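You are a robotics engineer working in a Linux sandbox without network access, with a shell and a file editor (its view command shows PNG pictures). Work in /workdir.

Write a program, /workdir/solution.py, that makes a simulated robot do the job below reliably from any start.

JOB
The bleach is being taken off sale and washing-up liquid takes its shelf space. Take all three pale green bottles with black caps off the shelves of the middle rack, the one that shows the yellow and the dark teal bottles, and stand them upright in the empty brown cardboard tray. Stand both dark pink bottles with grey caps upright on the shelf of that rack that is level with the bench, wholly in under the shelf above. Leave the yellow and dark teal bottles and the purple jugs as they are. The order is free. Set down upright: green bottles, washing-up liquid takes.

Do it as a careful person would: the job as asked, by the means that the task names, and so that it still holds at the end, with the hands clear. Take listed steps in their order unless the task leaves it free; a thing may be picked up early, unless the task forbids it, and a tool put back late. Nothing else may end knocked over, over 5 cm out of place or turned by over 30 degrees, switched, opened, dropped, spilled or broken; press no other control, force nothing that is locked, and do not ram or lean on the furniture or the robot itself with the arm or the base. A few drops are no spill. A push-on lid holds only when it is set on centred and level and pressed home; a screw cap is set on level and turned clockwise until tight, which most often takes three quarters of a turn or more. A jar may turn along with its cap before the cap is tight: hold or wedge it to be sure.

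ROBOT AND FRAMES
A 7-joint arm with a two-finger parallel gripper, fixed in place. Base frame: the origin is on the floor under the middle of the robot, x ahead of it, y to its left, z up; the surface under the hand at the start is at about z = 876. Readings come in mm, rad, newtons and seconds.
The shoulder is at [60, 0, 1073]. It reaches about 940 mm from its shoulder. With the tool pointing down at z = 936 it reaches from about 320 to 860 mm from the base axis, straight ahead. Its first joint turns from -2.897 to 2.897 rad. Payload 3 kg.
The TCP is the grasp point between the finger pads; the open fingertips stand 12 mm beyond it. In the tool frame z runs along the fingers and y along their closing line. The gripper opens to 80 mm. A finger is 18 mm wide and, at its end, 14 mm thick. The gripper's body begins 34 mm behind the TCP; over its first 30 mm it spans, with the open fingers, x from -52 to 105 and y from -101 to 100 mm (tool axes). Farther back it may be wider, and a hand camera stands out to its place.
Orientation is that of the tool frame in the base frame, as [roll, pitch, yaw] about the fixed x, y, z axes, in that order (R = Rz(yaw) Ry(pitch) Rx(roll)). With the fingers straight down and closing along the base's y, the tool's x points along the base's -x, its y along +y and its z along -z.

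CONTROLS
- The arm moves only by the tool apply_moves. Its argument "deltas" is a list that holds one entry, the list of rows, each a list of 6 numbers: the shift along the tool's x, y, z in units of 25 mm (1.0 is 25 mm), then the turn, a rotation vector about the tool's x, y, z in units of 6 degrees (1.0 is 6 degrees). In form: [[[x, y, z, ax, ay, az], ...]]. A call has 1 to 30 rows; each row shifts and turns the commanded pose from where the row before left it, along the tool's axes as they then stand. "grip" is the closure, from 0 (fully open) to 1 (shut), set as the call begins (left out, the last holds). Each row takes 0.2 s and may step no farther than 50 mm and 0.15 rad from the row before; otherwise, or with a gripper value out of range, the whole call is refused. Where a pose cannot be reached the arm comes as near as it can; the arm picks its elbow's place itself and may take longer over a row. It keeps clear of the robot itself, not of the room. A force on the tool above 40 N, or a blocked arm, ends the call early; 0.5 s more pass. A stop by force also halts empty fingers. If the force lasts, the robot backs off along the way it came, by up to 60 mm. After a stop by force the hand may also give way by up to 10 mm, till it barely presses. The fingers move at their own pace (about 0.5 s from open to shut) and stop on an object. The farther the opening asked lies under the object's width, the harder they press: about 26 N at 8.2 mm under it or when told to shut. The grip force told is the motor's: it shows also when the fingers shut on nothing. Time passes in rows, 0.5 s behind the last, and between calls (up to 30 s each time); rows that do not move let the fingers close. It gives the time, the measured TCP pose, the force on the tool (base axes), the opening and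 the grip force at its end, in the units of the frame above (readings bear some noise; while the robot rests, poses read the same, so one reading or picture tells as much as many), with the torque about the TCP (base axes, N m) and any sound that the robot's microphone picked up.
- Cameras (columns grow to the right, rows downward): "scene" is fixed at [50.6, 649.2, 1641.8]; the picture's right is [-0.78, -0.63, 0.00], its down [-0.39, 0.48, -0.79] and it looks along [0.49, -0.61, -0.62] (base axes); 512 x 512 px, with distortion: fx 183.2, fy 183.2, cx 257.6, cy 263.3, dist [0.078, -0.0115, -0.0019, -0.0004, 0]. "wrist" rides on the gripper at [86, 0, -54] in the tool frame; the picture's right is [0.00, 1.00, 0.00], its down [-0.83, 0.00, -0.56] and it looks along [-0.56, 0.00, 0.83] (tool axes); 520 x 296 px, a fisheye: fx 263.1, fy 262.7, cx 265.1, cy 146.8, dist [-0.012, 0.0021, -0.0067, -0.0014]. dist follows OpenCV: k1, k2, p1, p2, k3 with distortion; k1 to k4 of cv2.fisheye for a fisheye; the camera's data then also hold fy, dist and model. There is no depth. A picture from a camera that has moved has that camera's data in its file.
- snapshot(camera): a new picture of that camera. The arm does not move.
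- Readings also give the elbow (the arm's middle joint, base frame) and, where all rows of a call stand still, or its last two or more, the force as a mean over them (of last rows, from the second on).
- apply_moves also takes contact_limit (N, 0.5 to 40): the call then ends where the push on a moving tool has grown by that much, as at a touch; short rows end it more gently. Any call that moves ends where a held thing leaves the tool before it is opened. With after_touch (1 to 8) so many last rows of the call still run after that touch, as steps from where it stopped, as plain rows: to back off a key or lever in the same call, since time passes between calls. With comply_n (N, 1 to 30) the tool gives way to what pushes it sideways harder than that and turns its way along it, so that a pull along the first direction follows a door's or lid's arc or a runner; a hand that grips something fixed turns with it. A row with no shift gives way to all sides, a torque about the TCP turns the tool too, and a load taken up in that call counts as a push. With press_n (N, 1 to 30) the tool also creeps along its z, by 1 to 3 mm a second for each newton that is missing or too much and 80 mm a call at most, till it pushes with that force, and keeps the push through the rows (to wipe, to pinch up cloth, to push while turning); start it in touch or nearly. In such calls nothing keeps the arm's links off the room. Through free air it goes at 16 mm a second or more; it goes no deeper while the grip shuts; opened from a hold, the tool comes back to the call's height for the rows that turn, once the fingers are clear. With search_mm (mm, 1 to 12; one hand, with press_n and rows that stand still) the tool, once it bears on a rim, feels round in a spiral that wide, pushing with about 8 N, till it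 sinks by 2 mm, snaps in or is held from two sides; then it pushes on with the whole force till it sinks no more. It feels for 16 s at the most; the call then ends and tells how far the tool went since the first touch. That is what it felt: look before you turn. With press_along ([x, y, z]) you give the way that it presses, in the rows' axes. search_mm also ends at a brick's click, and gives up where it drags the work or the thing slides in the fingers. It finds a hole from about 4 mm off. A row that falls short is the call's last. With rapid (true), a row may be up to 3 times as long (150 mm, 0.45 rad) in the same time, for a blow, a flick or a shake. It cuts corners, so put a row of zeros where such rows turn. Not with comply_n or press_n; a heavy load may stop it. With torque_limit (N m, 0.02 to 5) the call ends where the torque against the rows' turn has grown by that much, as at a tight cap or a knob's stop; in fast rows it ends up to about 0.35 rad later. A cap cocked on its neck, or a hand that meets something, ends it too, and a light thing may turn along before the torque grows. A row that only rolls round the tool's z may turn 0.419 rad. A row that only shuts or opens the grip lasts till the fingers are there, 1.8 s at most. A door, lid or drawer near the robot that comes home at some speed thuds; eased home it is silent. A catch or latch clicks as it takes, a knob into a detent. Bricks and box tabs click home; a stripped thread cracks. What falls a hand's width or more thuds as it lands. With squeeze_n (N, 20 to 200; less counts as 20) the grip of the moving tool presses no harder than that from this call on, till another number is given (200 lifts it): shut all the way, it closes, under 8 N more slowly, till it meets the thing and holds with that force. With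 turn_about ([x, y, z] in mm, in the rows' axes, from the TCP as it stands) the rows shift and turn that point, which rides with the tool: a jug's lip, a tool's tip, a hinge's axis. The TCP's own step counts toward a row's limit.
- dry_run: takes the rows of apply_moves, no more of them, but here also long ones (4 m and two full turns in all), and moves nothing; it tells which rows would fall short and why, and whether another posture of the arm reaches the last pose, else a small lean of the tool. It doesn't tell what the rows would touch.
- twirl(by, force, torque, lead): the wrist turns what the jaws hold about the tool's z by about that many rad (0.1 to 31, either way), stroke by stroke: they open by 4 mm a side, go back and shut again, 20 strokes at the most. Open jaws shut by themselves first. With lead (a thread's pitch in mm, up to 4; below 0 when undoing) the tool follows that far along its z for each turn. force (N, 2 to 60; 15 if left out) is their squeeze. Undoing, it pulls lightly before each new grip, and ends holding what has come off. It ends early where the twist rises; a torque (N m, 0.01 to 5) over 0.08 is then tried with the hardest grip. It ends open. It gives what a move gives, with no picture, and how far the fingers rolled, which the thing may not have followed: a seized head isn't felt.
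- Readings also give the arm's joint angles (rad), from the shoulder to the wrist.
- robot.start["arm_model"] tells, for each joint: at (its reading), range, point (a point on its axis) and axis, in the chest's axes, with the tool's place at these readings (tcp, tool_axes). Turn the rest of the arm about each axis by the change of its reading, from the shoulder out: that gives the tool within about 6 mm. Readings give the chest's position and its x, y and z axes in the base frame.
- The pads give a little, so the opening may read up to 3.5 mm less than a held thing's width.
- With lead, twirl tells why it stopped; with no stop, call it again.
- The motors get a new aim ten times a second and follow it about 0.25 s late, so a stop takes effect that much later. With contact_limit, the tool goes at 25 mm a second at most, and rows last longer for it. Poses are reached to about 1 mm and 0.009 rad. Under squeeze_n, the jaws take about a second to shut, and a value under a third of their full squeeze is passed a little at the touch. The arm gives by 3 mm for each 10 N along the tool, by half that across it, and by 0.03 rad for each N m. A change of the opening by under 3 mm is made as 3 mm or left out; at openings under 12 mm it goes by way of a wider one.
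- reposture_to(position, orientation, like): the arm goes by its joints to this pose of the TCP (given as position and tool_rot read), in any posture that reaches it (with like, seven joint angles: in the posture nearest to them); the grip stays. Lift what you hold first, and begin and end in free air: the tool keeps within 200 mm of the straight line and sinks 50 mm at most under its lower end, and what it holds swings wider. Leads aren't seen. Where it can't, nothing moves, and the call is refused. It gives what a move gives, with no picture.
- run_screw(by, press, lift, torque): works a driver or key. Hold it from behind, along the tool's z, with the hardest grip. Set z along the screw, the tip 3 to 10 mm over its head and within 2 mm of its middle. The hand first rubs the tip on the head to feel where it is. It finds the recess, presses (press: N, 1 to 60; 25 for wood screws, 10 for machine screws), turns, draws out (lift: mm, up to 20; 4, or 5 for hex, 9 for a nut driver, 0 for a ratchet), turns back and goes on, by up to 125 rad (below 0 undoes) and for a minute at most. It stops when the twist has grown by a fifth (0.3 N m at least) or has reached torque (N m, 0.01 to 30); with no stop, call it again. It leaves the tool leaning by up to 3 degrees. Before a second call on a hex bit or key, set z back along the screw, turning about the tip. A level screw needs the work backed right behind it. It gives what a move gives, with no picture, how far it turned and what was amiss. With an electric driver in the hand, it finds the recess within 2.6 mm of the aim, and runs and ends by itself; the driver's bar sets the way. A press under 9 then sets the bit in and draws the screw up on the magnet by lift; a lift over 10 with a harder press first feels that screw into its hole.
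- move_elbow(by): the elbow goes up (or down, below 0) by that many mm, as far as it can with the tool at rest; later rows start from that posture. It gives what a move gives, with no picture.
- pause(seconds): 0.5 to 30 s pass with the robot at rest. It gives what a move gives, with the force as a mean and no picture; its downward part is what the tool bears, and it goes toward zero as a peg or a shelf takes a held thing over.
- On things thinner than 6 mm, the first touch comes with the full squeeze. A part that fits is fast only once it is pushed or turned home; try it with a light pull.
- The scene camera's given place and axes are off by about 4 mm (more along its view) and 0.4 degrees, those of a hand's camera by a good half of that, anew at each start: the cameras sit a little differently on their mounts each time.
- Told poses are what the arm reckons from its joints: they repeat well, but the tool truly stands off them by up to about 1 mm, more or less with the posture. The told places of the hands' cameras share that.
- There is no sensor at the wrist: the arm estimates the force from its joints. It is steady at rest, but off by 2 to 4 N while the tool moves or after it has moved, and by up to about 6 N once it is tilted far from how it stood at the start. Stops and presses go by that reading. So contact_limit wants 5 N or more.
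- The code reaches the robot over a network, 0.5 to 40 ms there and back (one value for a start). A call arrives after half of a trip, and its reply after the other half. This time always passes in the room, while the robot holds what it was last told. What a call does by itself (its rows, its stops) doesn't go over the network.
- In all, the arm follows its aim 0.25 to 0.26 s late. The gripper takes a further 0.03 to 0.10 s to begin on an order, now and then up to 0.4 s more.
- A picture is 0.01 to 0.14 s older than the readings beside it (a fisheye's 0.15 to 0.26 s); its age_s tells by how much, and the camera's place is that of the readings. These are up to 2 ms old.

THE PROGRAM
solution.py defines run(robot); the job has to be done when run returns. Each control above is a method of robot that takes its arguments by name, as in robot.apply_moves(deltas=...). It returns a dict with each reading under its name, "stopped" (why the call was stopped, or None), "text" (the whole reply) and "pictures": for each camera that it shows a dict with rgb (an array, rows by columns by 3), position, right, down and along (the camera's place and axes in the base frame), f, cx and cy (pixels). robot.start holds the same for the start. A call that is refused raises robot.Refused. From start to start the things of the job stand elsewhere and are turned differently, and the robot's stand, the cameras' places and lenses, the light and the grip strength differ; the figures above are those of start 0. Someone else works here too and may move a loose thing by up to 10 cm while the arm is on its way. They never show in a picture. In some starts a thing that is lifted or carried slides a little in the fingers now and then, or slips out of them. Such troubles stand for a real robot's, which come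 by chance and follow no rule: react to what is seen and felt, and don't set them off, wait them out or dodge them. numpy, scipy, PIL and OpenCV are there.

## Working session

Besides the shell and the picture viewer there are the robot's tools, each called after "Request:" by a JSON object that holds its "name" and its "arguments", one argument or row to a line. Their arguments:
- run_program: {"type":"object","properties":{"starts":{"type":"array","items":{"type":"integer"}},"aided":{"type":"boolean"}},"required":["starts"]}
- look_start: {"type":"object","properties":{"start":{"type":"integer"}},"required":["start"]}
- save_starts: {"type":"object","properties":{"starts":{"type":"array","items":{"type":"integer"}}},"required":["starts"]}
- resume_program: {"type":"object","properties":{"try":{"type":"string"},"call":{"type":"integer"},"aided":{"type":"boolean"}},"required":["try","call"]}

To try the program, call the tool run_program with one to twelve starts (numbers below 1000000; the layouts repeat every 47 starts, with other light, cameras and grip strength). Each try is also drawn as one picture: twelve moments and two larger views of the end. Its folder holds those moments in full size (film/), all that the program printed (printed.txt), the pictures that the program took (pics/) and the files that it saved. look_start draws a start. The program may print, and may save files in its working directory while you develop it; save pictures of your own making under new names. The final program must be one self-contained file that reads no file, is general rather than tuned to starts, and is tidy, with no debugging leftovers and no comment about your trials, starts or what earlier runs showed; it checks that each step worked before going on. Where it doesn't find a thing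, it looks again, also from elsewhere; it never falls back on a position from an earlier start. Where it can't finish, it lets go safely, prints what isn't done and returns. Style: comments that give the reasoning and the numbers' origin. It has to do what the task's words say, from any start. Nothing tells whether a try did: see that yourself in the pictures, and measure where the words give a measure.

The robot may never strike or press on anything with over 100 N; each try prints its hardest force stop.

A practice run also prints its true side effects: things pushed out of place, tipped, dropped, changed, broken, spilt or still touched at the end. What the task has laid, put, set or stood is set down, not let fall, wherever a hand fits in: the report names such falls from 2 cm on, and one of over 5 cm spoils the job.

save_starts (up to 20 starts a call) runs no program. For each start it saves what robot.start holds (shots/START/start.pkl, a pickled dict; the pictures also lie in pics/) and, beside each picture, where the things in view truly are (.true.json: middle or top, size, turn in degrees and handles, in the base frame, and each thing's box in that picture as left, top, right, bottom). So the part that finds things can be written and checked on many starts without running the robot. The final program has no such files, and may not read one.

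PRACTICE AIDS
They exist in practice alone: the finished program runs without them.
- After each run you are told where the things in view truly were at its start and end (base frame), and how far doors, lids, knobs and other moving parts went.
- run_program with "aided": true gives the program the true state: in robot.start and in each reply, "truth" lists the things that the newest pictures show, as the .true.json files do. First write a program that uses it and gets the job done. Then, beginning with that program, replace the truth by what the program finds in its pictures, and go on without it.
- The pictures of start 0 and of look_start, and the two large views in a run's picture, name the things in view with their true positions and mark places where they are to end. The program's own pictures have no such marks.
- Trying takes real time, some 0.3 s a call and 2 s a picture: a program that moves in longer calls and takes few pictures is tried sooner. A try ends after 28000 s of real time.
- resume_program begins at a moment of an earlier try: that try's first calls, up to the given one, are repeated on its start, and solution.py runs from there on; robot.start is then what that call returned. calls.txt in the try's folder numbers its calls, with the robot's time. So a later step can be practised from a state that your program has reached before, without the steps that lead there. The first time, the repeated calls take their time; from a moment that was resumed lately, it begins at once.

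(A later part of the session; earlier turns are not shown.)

View /workdir/pics/t.png

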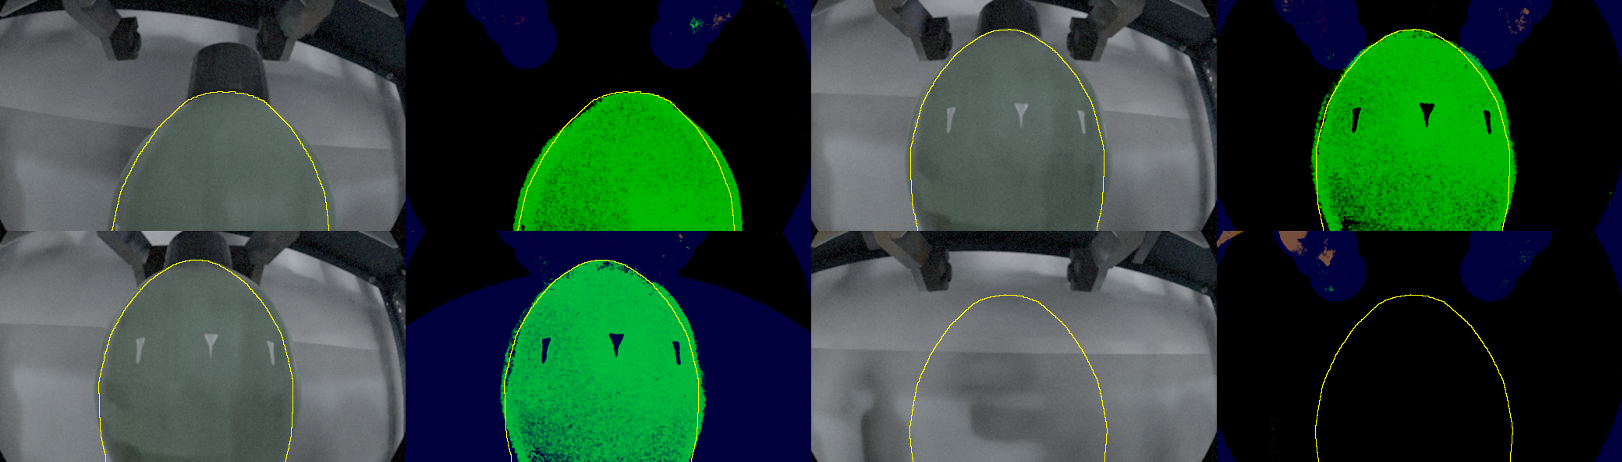

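```bash
cd /workdir && ls && wc -l src/*.py && cat src/a_arm.py src/b_world.py
```

```text
__pycache__
dev
mont.py
pics
runs
shots
sol.py
solution.py
src
src_bak1
src_bak2
src_bak3
src_bak4
start0
tab.py
  135 src/a_arm.py
  251 src/b_world.py
  239 src/c_plan.py
  206 src/d1_picture.py
  177 src/d2_things.py
  106 src/d3_eyes.py
  118 src/e_hand.py
  427 src/f_job.py
 1659 total
import contextlib
import functools

import cv2
import numpy as np
from scipy import ndimage
from scipy.linalg import solve_banded
from scipy.optimize import minimize
from scipy.spatial.transform import Rotation as Rot

UP = np.array([0.0, 0.0, 1.0])


def unit(angle):
    return np.array([np.cos(angle), np.sin(angle)])


def norm(v):
    return np.sqrt((v * v).sum(-1))


# ------------------------------------------------------------------ the arm
# Link lengths and twists (modified Denavit-Hartenberg; mm, quarter turns), the joints' senses, zeros and
# ranges, all as robot.start["arm_model"] tells them.
SHOULDER = np.array([60.0, 0.0, 1073.0])
LINKS = [(0, 0, 0), (0, 0, -1), (0, 316, 1), (82.5, 0, 1), (-82.5, 384, -1), (0, 0, 1), (88, 0, 1)]
TOOL_LENGTH = 207.0
SENSE = np.array([1, 1, 1, -1, 1, -1, 1.0])
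ZERO = np.array([0, 0, 0, 0, 0, np.pi, np.pi])
Q_MIN = np.array([-2.862, -1.727, -2.862, 0.105, -2.862, -0.575, -3.647])
Q_MAX = np.array([2.862, 1.727, 2.862, 3.036, 2.862, 3.124, 2.076])
Q_SPARE = 0.08  # plans keep this far from the joints' ends, as the arm's own posture differs a little
LEVER = 200.0  # mm that one rad of the tool's turn counts for


def frames(q):
    """Axes (n, 8, 3, 3) and origins (n, 8, 3) of the seven links and the tool for postures q (n, 7)."""
    t = np.atleast_2d(q) * SENSE + ZERO
    c, s = np.cos(t)[..., None], np.sin(t)[..., None]
    R, P = np.empty((len(t), 8, 3, 3)), np.empty((len(t), 8, 3))
    (x, y, z), p = np.eye(3), SHOULDER
    for i, (a, d, twist) in enumerate(LINKS):
        if twist:
            y, z = twist * z, -twist * y
        p = p + a * x + d * z
        x, y = c[:, i] * x + s[:, i] * y, c[:, i] * y - s[:, i] * x
        R[:, i, :, 0], R[:, i, :, 1], R[:, i, :, 2], P[:, i] = x, y, z, p
    R[:, 7], P[:, 7] = R[:, 6], p + TOOL_LENGTH * z
    return R, P


def tool_pose(q):
    R, P = frames(q)
    return (P[0, 7], R[0, 7]) if np.ndim(q) == 1 else (P[:, 7], R[:, 7])


def jacobian(R, P):
    """(n, 6, 7): the TCP's shift and the tool's turn (times LEVER) for each joint."""
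    axes = R[:, :7, :, 2] * SENSE[:, None]
    return np.concatenate([np.cross(axes, P[:, 7:] - P[:, :7]), LEVER * axes], 2).transpose(0, 2, 1)


def least_step(J, error, damping=3.0):
    """The smallest joint step that removes the error."""
    Jt = J.transpose(0, 2, 1)
    return (Jt @ np.linalg.solve(J @ Jt + damping ** 2 * np.eye(J.shape[1]), error[..., None]))[..., 0]


def self_motion(J):
    """The joint direction that swings the elbow and leaves the tool at rest."""
    return np.linalg.svd(J)[2][:, -1]


def agility(R, P):
    """How far each posture is from a singular one, and the slope of that by the joints. Where the tool moves less
    than 15 mm per rad in its worst direction, the arm jams or starts to shake; so what it has above that is counted
    like mm of clearance. A stretched elbow is singular too, but harmless and needed for the deepest bottles."""
    J = jacobian(R, P)
    squares, ways = np.linalg.eigh(J @ J.transpose(0, 2, 1))
    least, way = np.sqrt(np.abs(squares[:, 0])), ways[:, None, :, 0]
    shifts, turns = J[:, :3].transpose(0, 2, 1), J[:, 3:].transpose(0, 2, 1)
    parts = (way @ J).transpose(0, 2, 1) / (least[:, None, None] + 1e-6)
    inner = np.cumsum(parts * turns, 1)
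    outer_shift, outer_turn = (np.cumsum((parts * x)[:, ::-1], 1)[:, ::-1] - parts * x for x in (shifts, turns))
    slope = (way[..., :3] * (np.cross(turns, outer_shift) + np.cross(inner, shifts))
             + way[..., 3:] * np.cross(turns, outer_turn)).sum(2) / LEVER
    straight = np.maximum(1 - np.arccos(np.clip((R[:, 2, :, 2] * R[:, 4, :, 2]).sum(1), -1, 1)), 0)
    slope[:, 3] -= 120 * (straight > 0)
    return least - 15 + 120 * straight, slope


def solve_ik(p, R, q, rounds=30, spare=Q_SPARE):
    """Postures for the tool pose (p, R), from q by smallest steps, as the arm does itself; and the miss."""
    q = np.atleast_2d(q)
    for _ in range(rounds):
        F, P = frames(q)
        turn = Rot.from_matrix(R @ F[:, 7].transpose(0, 2, 1)).as_rotvec()
        error = np.concatenate([p - P[:, 7], LEVER * turn], 1)
        if np.abs(error).max() < 0.05:
            break
        step = least_step(jacobian(F, P), error)
        step *= 0.5 / np.maximum(0.5, np.abs(step).max(1, keepdims=True))
        q = np.clip(q + step, Q_MIN + spare, Q_MAX - spare)
    return q, norm(error)


def tool_axes(yaw, pitch):
    """Fingers pointing along yaw and down by pitch, closing along a level line, with the camera below them."""
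    yaw, pitch = np.broadcast_arrays(yaw, pitch)
    z = np.stack([np.cos(yaw) * np.cos(pitch), np.sin(yaw) * np.cos(pitch), -np.sin(pitch)], -1)
    y = np.stack([-np.sin(yaw), np.cos(yaw), 0 * yaw], -1)
    return np.stack([np.cross(y, z), y, z], -1)


# Balls (x, y, z, radius) that cover each link in its own axes. Those of the upper arm and forearm are 6 mm
# oversize, because the elbow's place is only foreseen, not commanded.
ARM_BALLS = {
    0: [(0, -75, 0, 62), (0, -25, 0, 62), (0, -35, -65, 62), (0, 0, -130, 66), (0, 0, -190, 72)],
    1: [(0, 0, 75, 62), (0, 0, 25, 62), (0, -65, 35, 62), (0, -125, 5, 64), (0, -175, 0, 64)],
    2: [(0, 0, -95, 66), (30, 25, -55, 64), (82, 58, 0, 62), (82, 20, 0, 62)],
    3: [(0, 0, 20, 62), (0, 0, 58, 62), (-45, 40, 30, 64), (-82, 95, 0, 66)],
    4: [(0, 0, -230, 64), (0, 30, -190, 58), (0, 65, -155, 44), (0, 82, -115, 40), (0, 90, -75, 41),
        (0, 90, -40, 45), (0, 82, 0, 55), (0, 40, 0, 57)],
    5: [(0, 0, 6, 53), (45, 8, 4, 52), (88, 43, 0, 52), (88, 10, 0, 49), (88, -20, 0, 49)],
    6: [(0, 0, 55, 48), (0, 0, 80, 48), (0, -42, 84, 29), (0, -64, 86, 25)],
}
# The hand in the tool's axes: its body (y within 101, from 34 mm behind the TCP), the block on its -x side
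# (out to 52), and the camera with its stalk (out to 105 and more).
HAND_BALLS = ([(0, y, -56, 24) for y in (-78, -52, -26, 0, 26, 52, 78)]
              + [(0, y, -84, 30) for y in (-73, -44, -15, 15, 44, 73)]
              + [(x, y, -46, 13) for x in (-8, 8) for y in (-89, 89)]
              + [(-40, y, z, 17) for y in (-14, 14) for z in (-52, -72)]
              + [(0, 85, -112, 16), (42, 0, -92, 15), (64, 0, -80, 15), (88, 0, -58, 25)])
CAMERA_AT = np.array([86.0, 0.0, -54.0])
FINGER_BALLS = [(8, 3, 11), (11, -13, 12), (14, -28, 14)]  # out from the pad's face, z, radius
# ------------------------------------------------------------------ shapes and distances
# A solid is an upright box with rounded edges: x, y, yaw, half length, half width, edge radius, foot, top.
def solid(xy, yaw, half_x, half_y, radius, foot, top):
    return xy[0], xy[1], yaw, half_x, half_y, radius, foot, top


# The robot's own plate and the mast with its head, measured in the pictures.
ROBOT_SOLIDS = [solid((-20, 40), 0, 185, 170, 0, 680, 745), solid((-160, 168), 0, 32, 32, 32, 700, 1600),
                solid((-140, 168), 0, 45, 98, 20, 1515, 1620)]


def solid_gap(s, c, ball):
    """Distance of balls (centres c; radius, added radius, half height: so also upright drums) from solids s."""
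    dx, dy = c[..., 0] - s[..., 0], c[..., 1] - s[..., 1]
    a = np.abs(dx * s[..., 2] + dy * s[..., 3]) - s[..., 4]
    b = np.abs(dy * s[..., 2] - dx * s[..., 3]) - s[..., 5]
    flat = (np.sqrt(np.maximum(a, 0) ** 2 + np.maximum(b, 0) ** 2) + np.minimum(np.maximum(a, b), 0)
            - s[..., 6] - ball[..., 1])
    high = np.abs(c[..., 2] - s[..., 7]) - s[..., 8] - ball[..., 2]
    return (np.sqrt(np.maximum(flat, 0) ** 2 + np.maximum(high, 0) ** 2) + np.minimum(np.maximum(flat, high), 0)
            - ball[..., 0])


class Space:
    """The arm, with its fingers at some opening and perhaps a load, among solids."""

    def __init__(self, solids, opening, load=None):
        """load: (up, drums), the room's up in the tool's axes and (centre in these axes, radius, half height)."""
        balls = [(link, *b, 0, 0) for link, bs in ARM_BALLS.items() for b in bs]
        balls += [(7, *b, 0, 0) for b in HAND_BALLS]
        balls += [(7, 0, side * (opening / 2 + y), z, r, 0, 0) for y, z, r in FINGER_BALLS for side in (-1, 1)]
        self.up, drums = load or (None, [])
        balls += [(7, *centre, 0, r, h) for centre, r, h in drums]
        balls = np.array(balls, float)
        self.link, self.local, self.ball = balls[:, 0].astype(int), balls[:, 1:4], balls[:, 4:]
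        self.starts = np.searchsorted(self.link, np.arange(9))
        self.reach = self.ball[:, :1] + self.ball[:, [1, 1, 2]]
        self.reach[(self.link == 0) & (self.local[:, 2] < -100)] = -1e4  # the arm's foot meets nothing new

        x, y, yaw, hx, hy, r, foot, top = np.array(list(solids) + ROBOT_SOLIDS, float).T
        c, s = np.cos(yaw), np.sin(yaw)
        self.solids = np.stack([x, y, c, s, hx - r, hy - r, r, (foot + top) / 2, (top - foot) / 2], 1)
        self.middle = self.solids[:, [0, 1, 7]]
        self.extent = np.stack([abs(c) * hx + abs(s) * hy, abs(s) * hx + abs(c) * hy, (top - foot) / 2], 1)

        # The hand and its load against the shoulder, the upper arm and the thick part of the forearm.
        late = np.flatnonzero((self.link >= 5) & ((self.ball[:, 0] > 23) | (self.ball[:, 1] > 0)))
        forearm = np.flatnonzero(self.link == 4)[:5]
        pairs = [(i, j) for i in late for j in np.flatnonzero(self.link <= 1)]
        pairs += [(i, j) for i in late if self.link[i] == 7 for j in forearm]
        self.pair_a, self.pair_b = np.array(pairs).T
        size = self.ball[:, 0] + np.hypot(self.ball[:, 1], self.ball[:, 2])
        self.pair_size = size[self.pair_a] + size[self.pair_b]

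    def centres(self, R, P):
        out = np.empty((len(R), len(self.link), 3))
        for k in range(8):
            part = slice(self.starts[k], self.starts[k + 1])
            out[:, part] = self.local[part] @ R[:, k].transpose(0, 2, 1) + P[:, k, None]
        return out

    def near(self, C, within):
        """Posture, ball and solid numbers and the gap, for all pairs whose bounding boxes come within this."""
        low, high = (C - self.reach).min((0, 1)) - within, (C + self.reach).max((0, 1)) + within
        some = np.flatnonzero(((self.middle + self.extent > low) & (self.middle - self.extent < high)).all(1))
        close = True
        for k in range(3):
            limit = (self.reach[:, k, None] + self.extent[some, k] + within).astype(np.float32)
            close = close & (np.abs(C[..., k, None].astype(np.float32)
                                    - self.middle[some, k].astype(np.float32)) < limit)
        n, b, s = np.nonzero(close)
        return n, b, some[s], solid_gap(self.solids[some[s]], C[n, b], self.ball[b])

    def gap(self, q, within=40.0):
        """The least clearance at each posture, up to the given bound."""
        q = np.atleast_2d(q)
        if len(q) == 0:
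            return np.zeros(0)
        if len(q) > 200:
            return np.concatenate([self.gap(q[i:i + 200], within) for i in range(0, len(q), 200)])
        R, P = frames(q)
        C = self.centres(R, P)
        own = (norm(C[:, self.pair_a] - C[:, self.pair_b]) - self.pair_size).min(1)
        out = np.minimum(np.minimum(own, agility(R, P)[0]), within)
        n, _, _, d = self.near(C, within)
        np.minimum.at(out, n, d)
        return out

    def contacts(self, R, P, within):
        """Posture number, gap and the gap's slope by the joints, for all pairs that come within this."""
        C = self.centres(R, P)
        n, b, s, d = self.near(C, within)
        n, b, s, d = (v[d < within] for v in (n, b, s, d))
        away = (solid_gap(self.solids[s][:, None], C[n, b][:, None] + 0.1 * np.eye(3), self.ball[b][:, None])
                - d[:, None]) / 0.1
        between = C[:, self.pair_a] - C[:, self.pair_b]
        own = norm(between) - self.pair_size
        m, k = np.nonzero(own < within)
        first = np.concatenate([0 * n, self.link[self.pair_b[k]] + 1])
        n, b, d = np.concatenate([n, m]), np.concatenate([b, self.pair_a[k]]), np.concatenate([d, own[m, k]])
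        away = np.concatenate([away, between[m, k] / norm(between[m, k])[:, None]])
        axes = R[n, :7, :, 2] * SENSE[:, None]
        slope = (np.cross(axes, C[n, b][:, None] - P[n, :7]) * away[:, None]).sum(2)
        joints = np.arange(7)
        slope *= (joints >= first[:, None]) & (joints <= self.link[b][:, None])
        free, freer = agility(R, P)
        m = np.flatnonzero(free < within)
        return np.r_[n, m], np.r_[d, free[m]], np.vstack([slope, freer[m]])

    def level(self, q, rounds=3):
        """The nearest postures in which the load hangs upright, and whether that was reached."""
        if self.up is None:
            return q, np.ones(len(q), bool)
        for _ in range(rounds):
            R, P = frames(q)
            lean = np.cross(R[:, 7] @ self.up, UP)[:, :2]
            q = np.clip(q + least_step(jacobian(R, P)[:, 3:5], LEVER * lean), Q_MIN + Q_SPARE, Q_MAX - Q_SPARE)
        return q, (frames(q)[0][:, 7] @ self.up)[:, 2] > np.cos(0.02)


# ------------------------------------------------------------------ the rack and the goods
BENCH = 876.0  # the bench top and the shelf that is level with it
UPPER = 1250.0  # the next shelf up
# The rack's build, measured in its own axes (u into it from its front, v to the left from its middle).
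POST_INSIDE, BAY, RACK_DEPTH, LIP = 490.0, 533.0, 382.0, 30.0
DECKS = (UPPER, 1613.0, 1985.0)
CARD_DROP = 75.0  # a price card hangs down this far from a deck's top
TRAY_HALF, TRAY_HEIGHT, TRAY_WALL = np.array([150.0, 100.0]), 60.0, 4.0

# Each kind of goods as a stack of (foot, top, half depth, half width, edge radius, shift to the left),
# measured in pictures rectified to the thing's own plane.
STACKS = {
    "green": [(0, 155, 35, 35, 35, 0), (155, 172, 30, 30, 30, 0), (172, 184, 23, 23, 23, 0), (184, 206, 16, 16, 16, 0)],
    "pink": [(0, 145, 33, 33, 33, 0), (145, 165, 29, 29, 29, 0), (165, 182, 22, 22, 22, 0), (182, 216, 16, 16, 16, 0)],
    "purple": [(0, 195, 29, 59, 20, 0), (195, 214, 28, 52, 22, 0), (214, 226, 23, 38, 20, 3),
               (226, 253, 17, 17, 17, 5)],
    "yellow": [(0, 198, 23, 38, 15, 0), (198, 209, 21, 29, 17, 0), (209, 243, 19, 19, 19, 0)],
    "teal": [(0, 135, 25, 47, 18, 0), (135, 155, 24, 38, 18, 9), (155, 175, 22, 27, 20, 19),
             (175, 214, 18, 19, 18, 21)],
}
WANTED = {"green": 3, "pink": 2, "tray": 1}
# On the caps, which span 186 to 206 and 200 to 216 mm. Lower down the pads would meet the shoulder or hook into
# the neck ring and drag the bottle as they open.
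GRIP_HEIGHT = {"green": 198.0, "pink": 208.0}


class Plan2D:
    """A place and a turn in the plan view, with the axes that go with them."""

    def __init__(self, xy, yaw):
        self.xy, self.yaw = np.array(xy, float), yaw

    def to_base(self, uv):
        return self.xy + np.asarray(uv) @ [unit(self.yaw), unit(self.yaw + np.pi / 2)]

    def to_own(self, xy):
        return (np.asarray(xy)[..., :2] - self.xy) @ [unit(-self.yaw), unit(np.pi / 2 - self.yaw)]

    def point(self, u, v, z):
        u, v, z = np.broadcast_arrays(u, v, z)
        return np.concatenate([self.to_base(np.stack([u, v], -1)), z[..., None]], -1)

    def box(self, u0, u1, v0, v1, foot, top, radius=0):
        middle = self.to_base([(u0 + u1) / 2, (v0 + v1) / 2])
        return solid(middle, self.yaw, abs(u1 - u0) / 2, abs(v1 - v0) / 2, radius, foot, top)


class Thing(Plan2D):
    def __init__(self, kind, xy, z, yaw=0.0):
        super().__init__(xy, yaw)
        self.kind, self.z, self.moves = kind, z, 0

    @property
    def pose(self):
        return np.r_[self.xy, self.yaw]

    def solids(self):
        if self.kind == "tray":
            (a, b), w, z, top = TRAY_HALF, TRAY_WALL, self.z, self.z + TRAY_HEIGHT
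            walls = (-a, a, -b, w - b), (-a, a, b - w, b), (-a, w - a, -b, b), (a - w, a, -b, b)
            return [self.box(-a, a, -b, b, z, z + w)] + [self.box(*wall, z, top) for wall in walls]
        return [self.box(-a, a, left - b, left + b, self.z + foot, self.z + top, r)
                for foot, top, a, b, r, left in STACKS[self.kind]]

    def grip_point(self):
        return np.array([*self.xy, self.z + GRIP_HEIGHT[self.kind]])

    def as_load(self, R):
        """This bottle as it hangs from a tool with axes R that holds it by the cap."""
        up = R.T @ UP
        return up, [(up * ((foot + top) / 2 - GRIP_HEIGHT[self.kind]), r, (top - foot) / 2)
                    for foot, top, r, *_ in STACKS[self.kind]]


def rack_solids(rack, cards):
    """Bench, decks, posts, wall, the racks at either side (shut off whole), the sign and the price cards."""
    out = [rack.box(-420, RACK_DEPTH, -1000, 1600, BENCH - 60, BENCH),
           rack.box(RACK_DEPTH, RACK_DEPTH + 100, -BAY, BAY, 0, 2100),
           rack.box(-3, RACK_DEPTH, -BAY, BAY, DECKS[1] - LIP, 2100),
           rack.box(0, RACK_DEPTH, -BAY, BAY, UPPER - LIP, UPPER),
           rack.box(-25, 0, -POST_INSIDE + 5, -900, 1335, 1900)]
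    for side in (-1, 1):
        out += [rack.box(-3, 12, side * POST_INSIDE, side * BAY, BENCH, 2100),
                rack.box(RACK_DEPTH - 12, RACK_DEPTH, side * POST_INSIDE, side * BAY, BENCH, 2100),
                rack.box(-12, RACK_DEPTH, side * BAY, side * 1600, BENCH, 2100)]
    return out + [rack.box(-5, 2, v0, v1, deck - CARD_DROP, deck) for v0, v1, deck in cards]


class Scene:
    """What is known of the room."""

    def __init__(self, camera):
        self.rack = None
        self.things, self.cards, self.clutter = [], [], []
        self.fixtures = [solid(camera, 0, 50, 50, 50, camera[2] - 50, camera[2] + 50)]  # the scene camera

    def solids(self, *without):
        if self.rack is None:
            # Until the rack is found the arm keeps near its base and high up, where it started.
            return self.fixtures + [solid((inner + 300) * unit(a), a, 300, 600, 0, 0, top)
                                    for a in np.radians([-90, -45, 0, 45, 90])
                                    for inner, top in ((545, 2500), (270, 1100))]
        return (self.fixtures + rack_solids(self.rack, self.cards) + self.clutter
                + [s for thing in self.things if thing not in without for s in thing.solids()])

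    def screens(self):
        """What hides things from a camera, apart from other things."""
        return rack_solids(self.rack, self.cards)[2:]

    def surface(self, point):
        """The height of the shelf or bench under a point."""
        return UPPER if point[2] > UPPER and self.rack.to_own(point)[0] > 0 else BENCH

    def of_kind(self, *kinds):
        return [thing for thing in self.things if thing.kind in kinds]

    @property
    def tray(self):
        return next(iter(self.of_kind("tray")), None)

    def missing(self):
        return [kind for kind, count in WANTED.items() for _ in range(count - len(self.of_kind(kind)))]

    def in_place(self, thing):
        if thing.kind == "green":
            return bool(self.tray) and thing.z < UPPER and (np.abs(self.tray.to_own(thing.xy)) < TRAY_HALF - 30).all()
        u, v = self.rack.to_own(thing.xy)
        return thing.z < UPPER and u > 50 and abs(v) < POST_INSIDE - 33

    def pending(self):
        return [thing for thing in self.of_kind("green", "pink") if not self.in_place(thing)]
```

```bash
cd /workdir && cat src/c_plan.py
```

```text
# ------------------------------------------------------------------ planning
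RNG = np.random.default_rng(0)
Q_WEIGHT = np.array([1.0, 1.0, 0.8, 0.8, 0.45, 0.45, 0.3])  # by how far each joint swings the arm
PLAIN = np.array([0, 0, 0.03, 0, 0.01, 0, 0])  # a slight liking for an untwisted upper arm and forearm
SOFT = 11.0  # mm; the cost of nearness falls by a factor e over this


def nearness(space, q, R, P, margin=-np.inf):
    """Cost of each posture for being near things (steeply so within margin) or joint ends: value, slope and
    curvature (Gauss-Newton)."""
    n, d, slope = space.contacts(R, P, 4 * SOFT)
    steep = np.exp(-np.maximum(d, -5) / SOFT)
    r = steep * (1 + np.maximum(-5 - d, 0) / SOFT) - np.exp(-4) + 0.5 * np.maximum(margin - d, 0)
    dr = -(steep / SOFT + 0.5 * (d < margin))[:, None] * slope
    over = 5 * (np.maximum(q - Q_MAX + 0.25, 0) - np.maximum(Q_MIN + 0.25 - q, 0))
    cost, g, H = (over ** 2).sum(1), 5 * over, 25.0 * (over != 0)[:, None] * np.eye(7)
    np.add.at(cost, n, r * r)
    np.add.at(g, n, r[:, None] * dr)
    np.add.at(H, n, dr[:, :, None] * dr[:, None])
    return cost, g, H


def aim_error(R, P, points, axes, any_yaw):
    """The tool's miss (mm) from these points and axes, and its slope by the joints."""
    turn = np.cross(UP, (R[:, 7] @ axes[:, 2, :, None])[..., 0])
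    slope = jacobian(R, P)
    if any_yaw:
        slope[:, 5] = 0
    else:
        off = R[:, 7] @ axes.transpose(0, 2, 1)
        turn[:, 2] = np.arctan2(off[:, 1, 0] - off[:, 0, 1], off[:, 0, 0] + off[:, 1, 1])
    return np.concatenate([P[:, 7] - points, LEVER * turn], 1), slope


def postures_at(space, points, axes, any_yaw=True, tries=60, keep=6):
    """For each aim (a point and tool axes, which may turn about the vertical) the roomiest few postures that
    reach it. Returns them with their clearance and the number of their aim."""
    points, axes = np.broadcast_arrays(np.reshape(points, (-1, 3, 1)), np.reshape(axes, (-1, 3, 3)))
    points = points[..., 0]
    aim = np.repeat(np.arange(len(points)), tries)
    q = RNG.uniform(Q_MIN, Q_MAX, (len(aim), 7))
    q[:, 0] = np.arctan2(points[aim, 1], points[aim, 0] - SHOULDER[0]) + RNG.uniform(-1.3, 1.3, len(aim))
    q[:, 1], q[:, 3] = RNG.uniform(-1.0, 1.5, len(aim)), RNG.uniform(0.6, 2.6, len(aim))

    def stepped(step, limit):
        step = step * limit / np.maximum(limit, np.abs(step).max(1, keepdims=True))
        return np.clip(q + step, Q_MIN + Q_SPARE, Q_MAX - Q_SPARE)

    for _ in range(25):
        error, slope = aim_error(*frames(q), points[aim], axes[aim], any_yaw)
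        q = stepped(least_step(slope, -error, 10.0), 0.5)
    good = (norm(error) < 60) & ((frames(q)[0][:, 7, 2] * axes[aim, 2]).sum(1) > 0)
    q, aim = q[good], aim[good]
    # From there each posture slides, with the TCP in place, to where it has the most room. Those that have become
    # alike or stay stuck in something are dropped on the way.
    for turn in range(29):
        if len(q) == 0:
            return q, np.zeros(0), aim
        R, P = frames(q)
        error, slope = aim_error(R, P, points[aim], axes[aim], any_yaw)
        cost, g, H = nearness(space, q, R, P)
        cost, g = cost + (PLAIN * q * q).sum(1), g + PLAIN * q
        St = slope.transpose(0, 2, 1)
        step = -np.linalg.solve(H + St @ slope + 1.5 * np.eye(7), g[..., None] + St @ error[..., None])[..., 0]
        if turn < 28:
            q = stepped(step, 0.3 if turn < 16 else 0.1 if turn < 24 else 0.01)
        if turn in (3, 9, 28):
            most = {3: tries // 3, 9: max(keep, tries // 6), 28: keep}[turn]
            chosen = [[] for _ in points]
            for i in np.argsort(cost + 0.2 * (error ** 2).sum(1)):
                own = chosen[aim[i]]
                if len(own) < most and (turn < 28 or norm(error[i]) < 1.0) and (
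                        not own or norm((q[own] - q[i]) * Q_WEIGHT).min() > 0.3):
                    own.append(i)
            chosen = np.array(sum(chosen, []), int)
            q, aim = q[chosen], aim[chosen]
    return q, space.gap(q), aim


STEP = 0.022  # weighted rad between a path's postures: 15 mm or so at the hand


def respace(path, step=STEP):
    along = np.concatenate([[0], np.cumsum(norm(np.diff(path, axis=0) * Q_WEIGHT) + 1e-9)])
    at = np.linspace(0, along[-1], max(4, int(along[-1] / step) + 2))
    return np.stack([np.interp(at, along, column) for column in path.T], 1)


def slide(space, q, targets, twists, margin, steps=12):
    """Branches from the postures q. Each heads for its target or, where it has a twist, shifts and turns the tool
    by it, and slides along whatever is in its way. Returns their postures and how many of each are free."""
    trail, count, alive = [], np.zeros(len(q), int), np.ones(len(q), bool)
    by_tool = norm(twists) > 0
    stiff = np.diag(Q_WEIGHT ** 2)
    for turn in range(steps + 1):
        R, P = frames(q)
        J = jacobian(R, P)
        n, d, slope = space.contacts(R, P, margin + 25)
        if turn:
            alive[n[d < margin]] = False
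            alive &= norm((q - last) * Q_WEIGHT) > 0.1 * STEP
            count += alive
            trail.append(q)
        if turn == steps or not alive.any():
            break
        want = np.where(by_tool[:, None], least_step(J, twists, 20.0), targets - q)
        want *= np.minimum(1, 1.4 * STEP / (norm(want * Q_WEIGHT) + 1e-9))[:, None]
        H, g = np.tile(stiff, (len(q), 1, 1)), want @ stiff
        if space.up is not None:
            lean, tip = np.cross(R[:, 7] @ space.up, UP)[:, :2], J[:, 3:5] / LEVER
            H, g = H + 300 * tip.transpose(0, 2, 1) @ tip, g + 300 * (lean[:, None] @ tip)[:, 0]
        step, held, stuck = want, np.zeros(len(n), bool), np.zeros(q.shape, bool)
        for _ in range(3):
            new = ~held & (d + (slope * step[n]).sum(1) < margin + 2)
            np.add.at(H, n[new], 1e-3 * slope[new, :, None] * slope[new, None])
            np.add.at(g, n[new], 1e-3 * slope[new] * np.minimum(margin + 2.5 - d[new, None], 3))
            held |= new
            stuck |= np.where(step < 0, q + step < Q_MIN + Q_SPARE, q + step > Q_MAX - Q_SPARE)
            step = np.linalg.solve(H + 1e3 * stuck[:, None] * np.eye(7), g[..., None])[..., 0]
        step *= np.minimum(1, 1.5 * STEP / (norm(step * Q_WEIGHT) + 1e-9))[:, None]
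        last, q = q, np.clip(q + step, Q_MIN + Q_SPARE / 2, Q_MAX - Q_SPARE / 2)
    return np.stack(trail, 1), count


def search(space, starts, goals, margin, rounds):
    """A rough free path from one of the starts to one of the goals: two random trees that grow towards each
    other, a batch of branches at a time."""
    nodes = [starts, goals]
    ways = [[q[None] for q in ends] for ends in nodes]  # the path from its root to each node
    places = [tool_pose(ends)[0] for ends in nodes]

    def nearest(side, q):
        a, b = nodes[side] * Q_WEIGHT, q * Q_WEIGHT
        square = (a * a).sum(1) - 2 * b @ a.T + (b * b).sum(1)[:, None]
        return square.argmin(1), square.min(1)

    for turn in range(rounds):
        side = turn % 2
        own, other = nodes[side], nodes[1 - side]
        # Some branches head for the other tree, some for anywhere ...
        lures = np.unique(np.r_[RNG.integers(len(other), size=30), np.arange(len(other))[-20:]])
        lures = lures[np.argsort(nearest(side, other[lures])[1])]
        lures = np.r_[lures[:3], RNG.choice(lures, 4)]
        anywhere = np.vstack([RNG.uniform(Q_MIN, Q_MAX, (3, 7)), RNG.choice(other, 4) + RNG.normal(0, 0.6, (4, 7))])
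        targets = np.vstack([other[lures], anywhere])
        # ... and some shift and turn the hand from the tree's lonely ends, which is what gets out of narrows.
        picks = RNG.integers(len(own), size=40)
        picks = picks[np.argsort((norm(places[side][picks, None] - places[side]) < 60).sum(1))[:10]]
        twists = np.vstack([np.zeros((len(targets), 6)), RNG.normal(0, 1, (10, 6)) * [70, 70, 25, 10, 10, 35]])
        roots = np.r_[nearest(side, targets)[0], picks]
        trails, count = slide(space, own[roots], np.vstack([targets, own[picks]]), twists, margin)
        for k in np.flatnonzero(count):
            way = np.vstack([ways[side][roots[k]], trails[k, :count[k]]])
            if k < len(lures) and norm((way[-1] - targets[k]) * Q_WEIGHT) < 0.6 * STEP:
                path = np.vstack([way, ways[1 - side][lures[k]][::-1]])
                return path[::-1] if side else path
            ways[side].append(way)
        nodes[side] = np.array([way[-1] for way in ways[side]])
        places[side] = tool_pose(nodes[side])[0]
    return None


def polish(space, path, margin, rounds=36):
    """Shorten the path and move it away from things. Where it is narrow it is also freed of elbow swings, which
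    rows cannot command."""
    for turn in range(rounds):
        if turn % 9 == 0:
            path = respace(path)
        n = len(path)
        R, P = frames(path)
        J = jacobian(R, P)
        _, g, H = nearness(space, path, R, P, margin)
        g, H = 10 * STEP * g, 10 * STEP * H
        if space.up is not None:
            lean, slope = -np.cross(R[:, 7] @ space.up, UP)[:, :2], J[:, 3:5] / LEVER
            g += 3000 * (lean[:, None] @ slope)[:, 0]
            H += 3000 * slope.transpose(0, 2, 1) @ slope
        if turn % 3 == 0:
            narrow = ndimage.maximum_filter1d(np.clip((32 - space.gap(path)) / 14, 0, 1), 7)
        swing = self_motion(J[1:] + J[:-1])
        link = (np.diag(Q_WEIGHT ** 2 + 0.1)
                + (1.5 + 25 * narrow[1:, None, None]) * swing[:, :, None] * swing[:, None]) / STEP
        pull = (link @ np.diff(path, axis=0)[..., None])[..., 0]
        g[1:] += pull
        g[:-1] -= pull
        H[1:] += link
        H[:-1] += link
        H += 0.25 * np.eye(7)
        H[[0, -1]] += 1e9 * np.eye(7)
        band = np.zeros((27, 7 * n))
        for i in range(7):
            for j in range(7):
                band[13 + i - j, j::7] = H[:, i, j]
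                band[6 + i - j, 7 + j::7] = band[20 + i - j, j:-7:7] = -link[:, i, j]
        step = -solve_banded((13, 13), band, g.ravel()).reshape(n, 7)
        limit = 0.08 if turn < rounds - 6 else 0.015
        step *= min(0.8, limit / (norm(step * Q_WEIGHT).max() + 1e-9))
        path = path + step
    return path


def least_gap(space, path):
    """The clearance along a path; below zero if it runs into a joint's end."""
    ends = path[[0, -1]]
    if (path < np.minimum(Q_MIN + 0.03, ends.min(0) - 0.01)).any() or (
            path > np.maximum(Q_MAX - 0.03, ends.max(0) + 0.01)).any():
        return -99.0
    return space.gap(respace(path, STEP / 3)).min()


def way_out(space, q):
    """A short path from posture q to where it has some room, for when something has turned out to be very near."""
    path = [q]
    while len(path) < 12 and space.gap(path[-1])[0] < 3:
        _, g, H = nearness(space, path[-1][None], *frames(path[-1]), 6)
        step = -np.linalg.solve(H[0] + 100 * np.diag(Q_WEIGHT ** 2), g[0])
        path.append(space.level(path[-1][None] + step * min(1, 0.3 * STEP / norm(step * Q_WEIGHT + 1e-9)))[0][0])


def find_path(space, starts, goals, rounds=150, wanted=8.0):
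    """A smooth path with the wanted clearance if there is one, else with half of it; else None. Its ends may have
    less, but it gets no closer than they are."""
    starts, goals = np.atleast_2d(starts), np.atleast_2d(goals)
    if len(starts) == 0 or len(goals) == 0:
        return None
    if len(starts) == len(goals) == 1 and norm((starts - goals) * Q_WEIGHT) < STEP:
        return np.vstack([starts, goals])
    tight = min(space.gap(starts).max(), space.gap(goals).max()) - 1
    if tight < -3:
        return None
    for margin in (wanted, wanted / 2):
        margin = min(margin, tight)
        rough = search(space, starts[space.gap(starts) > margin], goals[space.gap(goals) > margin], margin, rounds)
        if rough is not None:
            path = polish(space, rough, margin)
            if least_gap(space, path) > margin - 1.5:
                return path
    return None
```

```bash
cd /workdir && cat src/e_hand.py
```

```text
# ------------------------------------------------------------------ driving the arm
EMPTY = 20.0  # fingers that shut below this hold nothing: the caps read 29 mm or so, the necks little less


class Trouble(Exception):
    """A step did not go as planned."""


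class Strayed(Trouble):
    """The arm has left its path without touching anything; a new path will do."""


class Stopped(Trouble):
    """The arm or its load has met something."""


class Slipped(Trouble):
    """The load has left the fingers."""


class Arm:
    def __init__(self, robot):
        self.robot, self.holding = robot, None  # what it holds, as a load for Space
        self.read(robot.start)

    def read(self, reply):
        self.q, self.p = np.array(reply["joint angles"]), np.array(reply["position"])
        self.R = Rot.from_euler("xyz", reply["tool_rot"]).as_matrix()
        self.width = reply["grip_width"]
        return reply

    def rows(self, points, axes, **options):
        """One call through these tool poses. Counting from the measured pose makes up for the arm's sag."""
        p, R = np.vstack([self.p, points]), np.concatenate([self.R[None], axes])
        back = R[:-1].transpose(0, 2, 1)
        shift = (back @ np.diff(p, axis=0)[..., None])[..., 0] / 25
        turn = Rot.from_matrix(back @ R[1:]).as_rotvec() / np.radians(6)
        return self.read(self.robot.apply_moves(deltas=[np.hstack([shift, turn]).tolist()], **options))

    def shift(self, by, step, **options):
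        n = int(np.clip(np.ceil(norm(by) / step), 1, 30))
        return self.rows(self.p + np.arange(1, n + 1)[:, None] / n * by, np.repeat(self.R[None], n, 0), **options)

    def grip(self, opening):
        self.read(self.robot.apply_moves(deltas=[[[0.0] * 6] * 2], grip=float(1 - opening / 80)))

    def rest(self):
        self.check(self.read(self.robot.pause(seconds=0.5)))

    def check(self, reply):
        if self.holding and self.width < EMPTY:
            raise Slipped("a bottle slipped out of the fingers")
        if reply["stopped"]:
            raise Stopped(f"the arm was stopped ({reply['stopped']})")

    def swing_elbow(self, q):
        """To posture q, which has the tool where it is, in small steps so that the tool stays in place."""
        start = self.q
        p, R = tool_pose(q)
        for f in np.linspace(0, 1, int(np.abs(q - start).max() / 0.3) + 2)[1:]:
            like = solve_ik(p, R, start + f * (q - start), spare=0.02)[0][0]
            try:
                self.check(self.read(self.robot.reposture_to(
                    position=p.tolist(), orientation=Rot.from_matrix(R).as_euler("xyz").tolist(), like=like.tolist())))
            except self.robot.Refused as why:
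                raise Strayed(f"the elbow could not be swung ({why})")

    def foresee(self, space, path, least):
        """How many postures of the path rows alone will follow with this clearance, the elbow going its own way."""
        q, own = self.q, []
        for planned, p, R in zip(path, *tool_pose(path)):
            q, miss = solve_ik(p, R, q, 6, spare=0.0)
            spare, planned_spare = (np.minimum(each - Q_MIN, Q_MAX - each) for each in (q[0], planned))
            near_end = (spare < np.minimum(planned_spare - 0.04, 0.1)).any()
            if miss[0] > 1.0 or np.abs(q[0] - planned).max() > 0.6 or near_end:
                break
            own.append(q[0])
        return int(np.cumprod(space.gap(np.reshape(own, (-1, 7))) > least[:len(own)]).sum())

    def follow(self, space, path, **options):
        """Drive along a path: by rows as far as they keep to it, then the elbow is put right where there is room."""
        path = respace(path, STEP / 2)
        room = space.gap(path)
        at, swung = 0, False
        while at < len(path) - 1:
            end = at + self.foresee(space, path[at + 1:], np.minimum(room[at + 1:] - 2.5, 18))
            if end == at and swung:  # a swing leaves the elbow a few mm off; the links' balls allow for that
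                end = at + self.foresee(space, path[at + 1:at + 9], np.minimum(room[at + 1:] - 7, 5))
                if end == at:
                    raise Strayed("the arm cannot keep to its path")
            elif end < len(path) - 1:
                roomy = at + np.flatnonzero(room[at:end + 1] >= min(room[at:end + 1].max(), 20))
                if not swung and (end == at or (roomy[0] == at and np.abs(self.q - path[at]).max() > 0.08)):
                    self.swing_elbow(path[at])
                    swung = True
                    continue
                end = roomy[-1] if roomy[-1] > at else end
            at, swung = at + self.glide(path[at:end + 1], room[at:end + 1], **options), False

    def glide(self, path, room, **options):
        """One call along as much of the path as fits in it; returns how many postures that was. The arm lags
        0.25 s and cuts corners, so rows are short where it is narrow. With a bottle they are shorter still: should
        it slip, the hand must come to rest before it knocks it over."""
        p, R = tool_pose(path)
        room = ndimage.minimum_filter1d(room, 7)[1:]
        pace = np.maximum(0.35 * room, 4) if self.holding else np.maximum(0.9 * room, 7)
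        turn = Rot.from_matrix(R[:-1].transpose(0, 2, 1) @ R[1:]).magnitude()
        rows = np.cumsum(np.max([norm(np.diff(p, axis=0)), 330 * turn, 220 * np.abs(np.diff(path, axis=0)).max(1)], 0)
                         / pace + 1e-6)
        count = max(1, int((rows < 27).sum()))
        n = int(np.ceil(rows[count - 1])) + 2
        ramp = np.minimum(1, np.minimum(np.arange(n) + 1, n - np.arange(n)) / 3)  # the bottle must not swing
        at = np.interp(np.cumsum(ramp) / ramp.sum() * rows[count - 1], np.r_[0, rows], np.arange(len(path)))
        p, R = tool_pose(np.stack([np.interp(at, np.arange(len(path)), column) for column in path.T], 1))
        self.check(self.rows(p, R, **options))
        if norm(self.p - p[-1]) > 6:
            raise Strayed("the arm fell short of its path")
        return count
```

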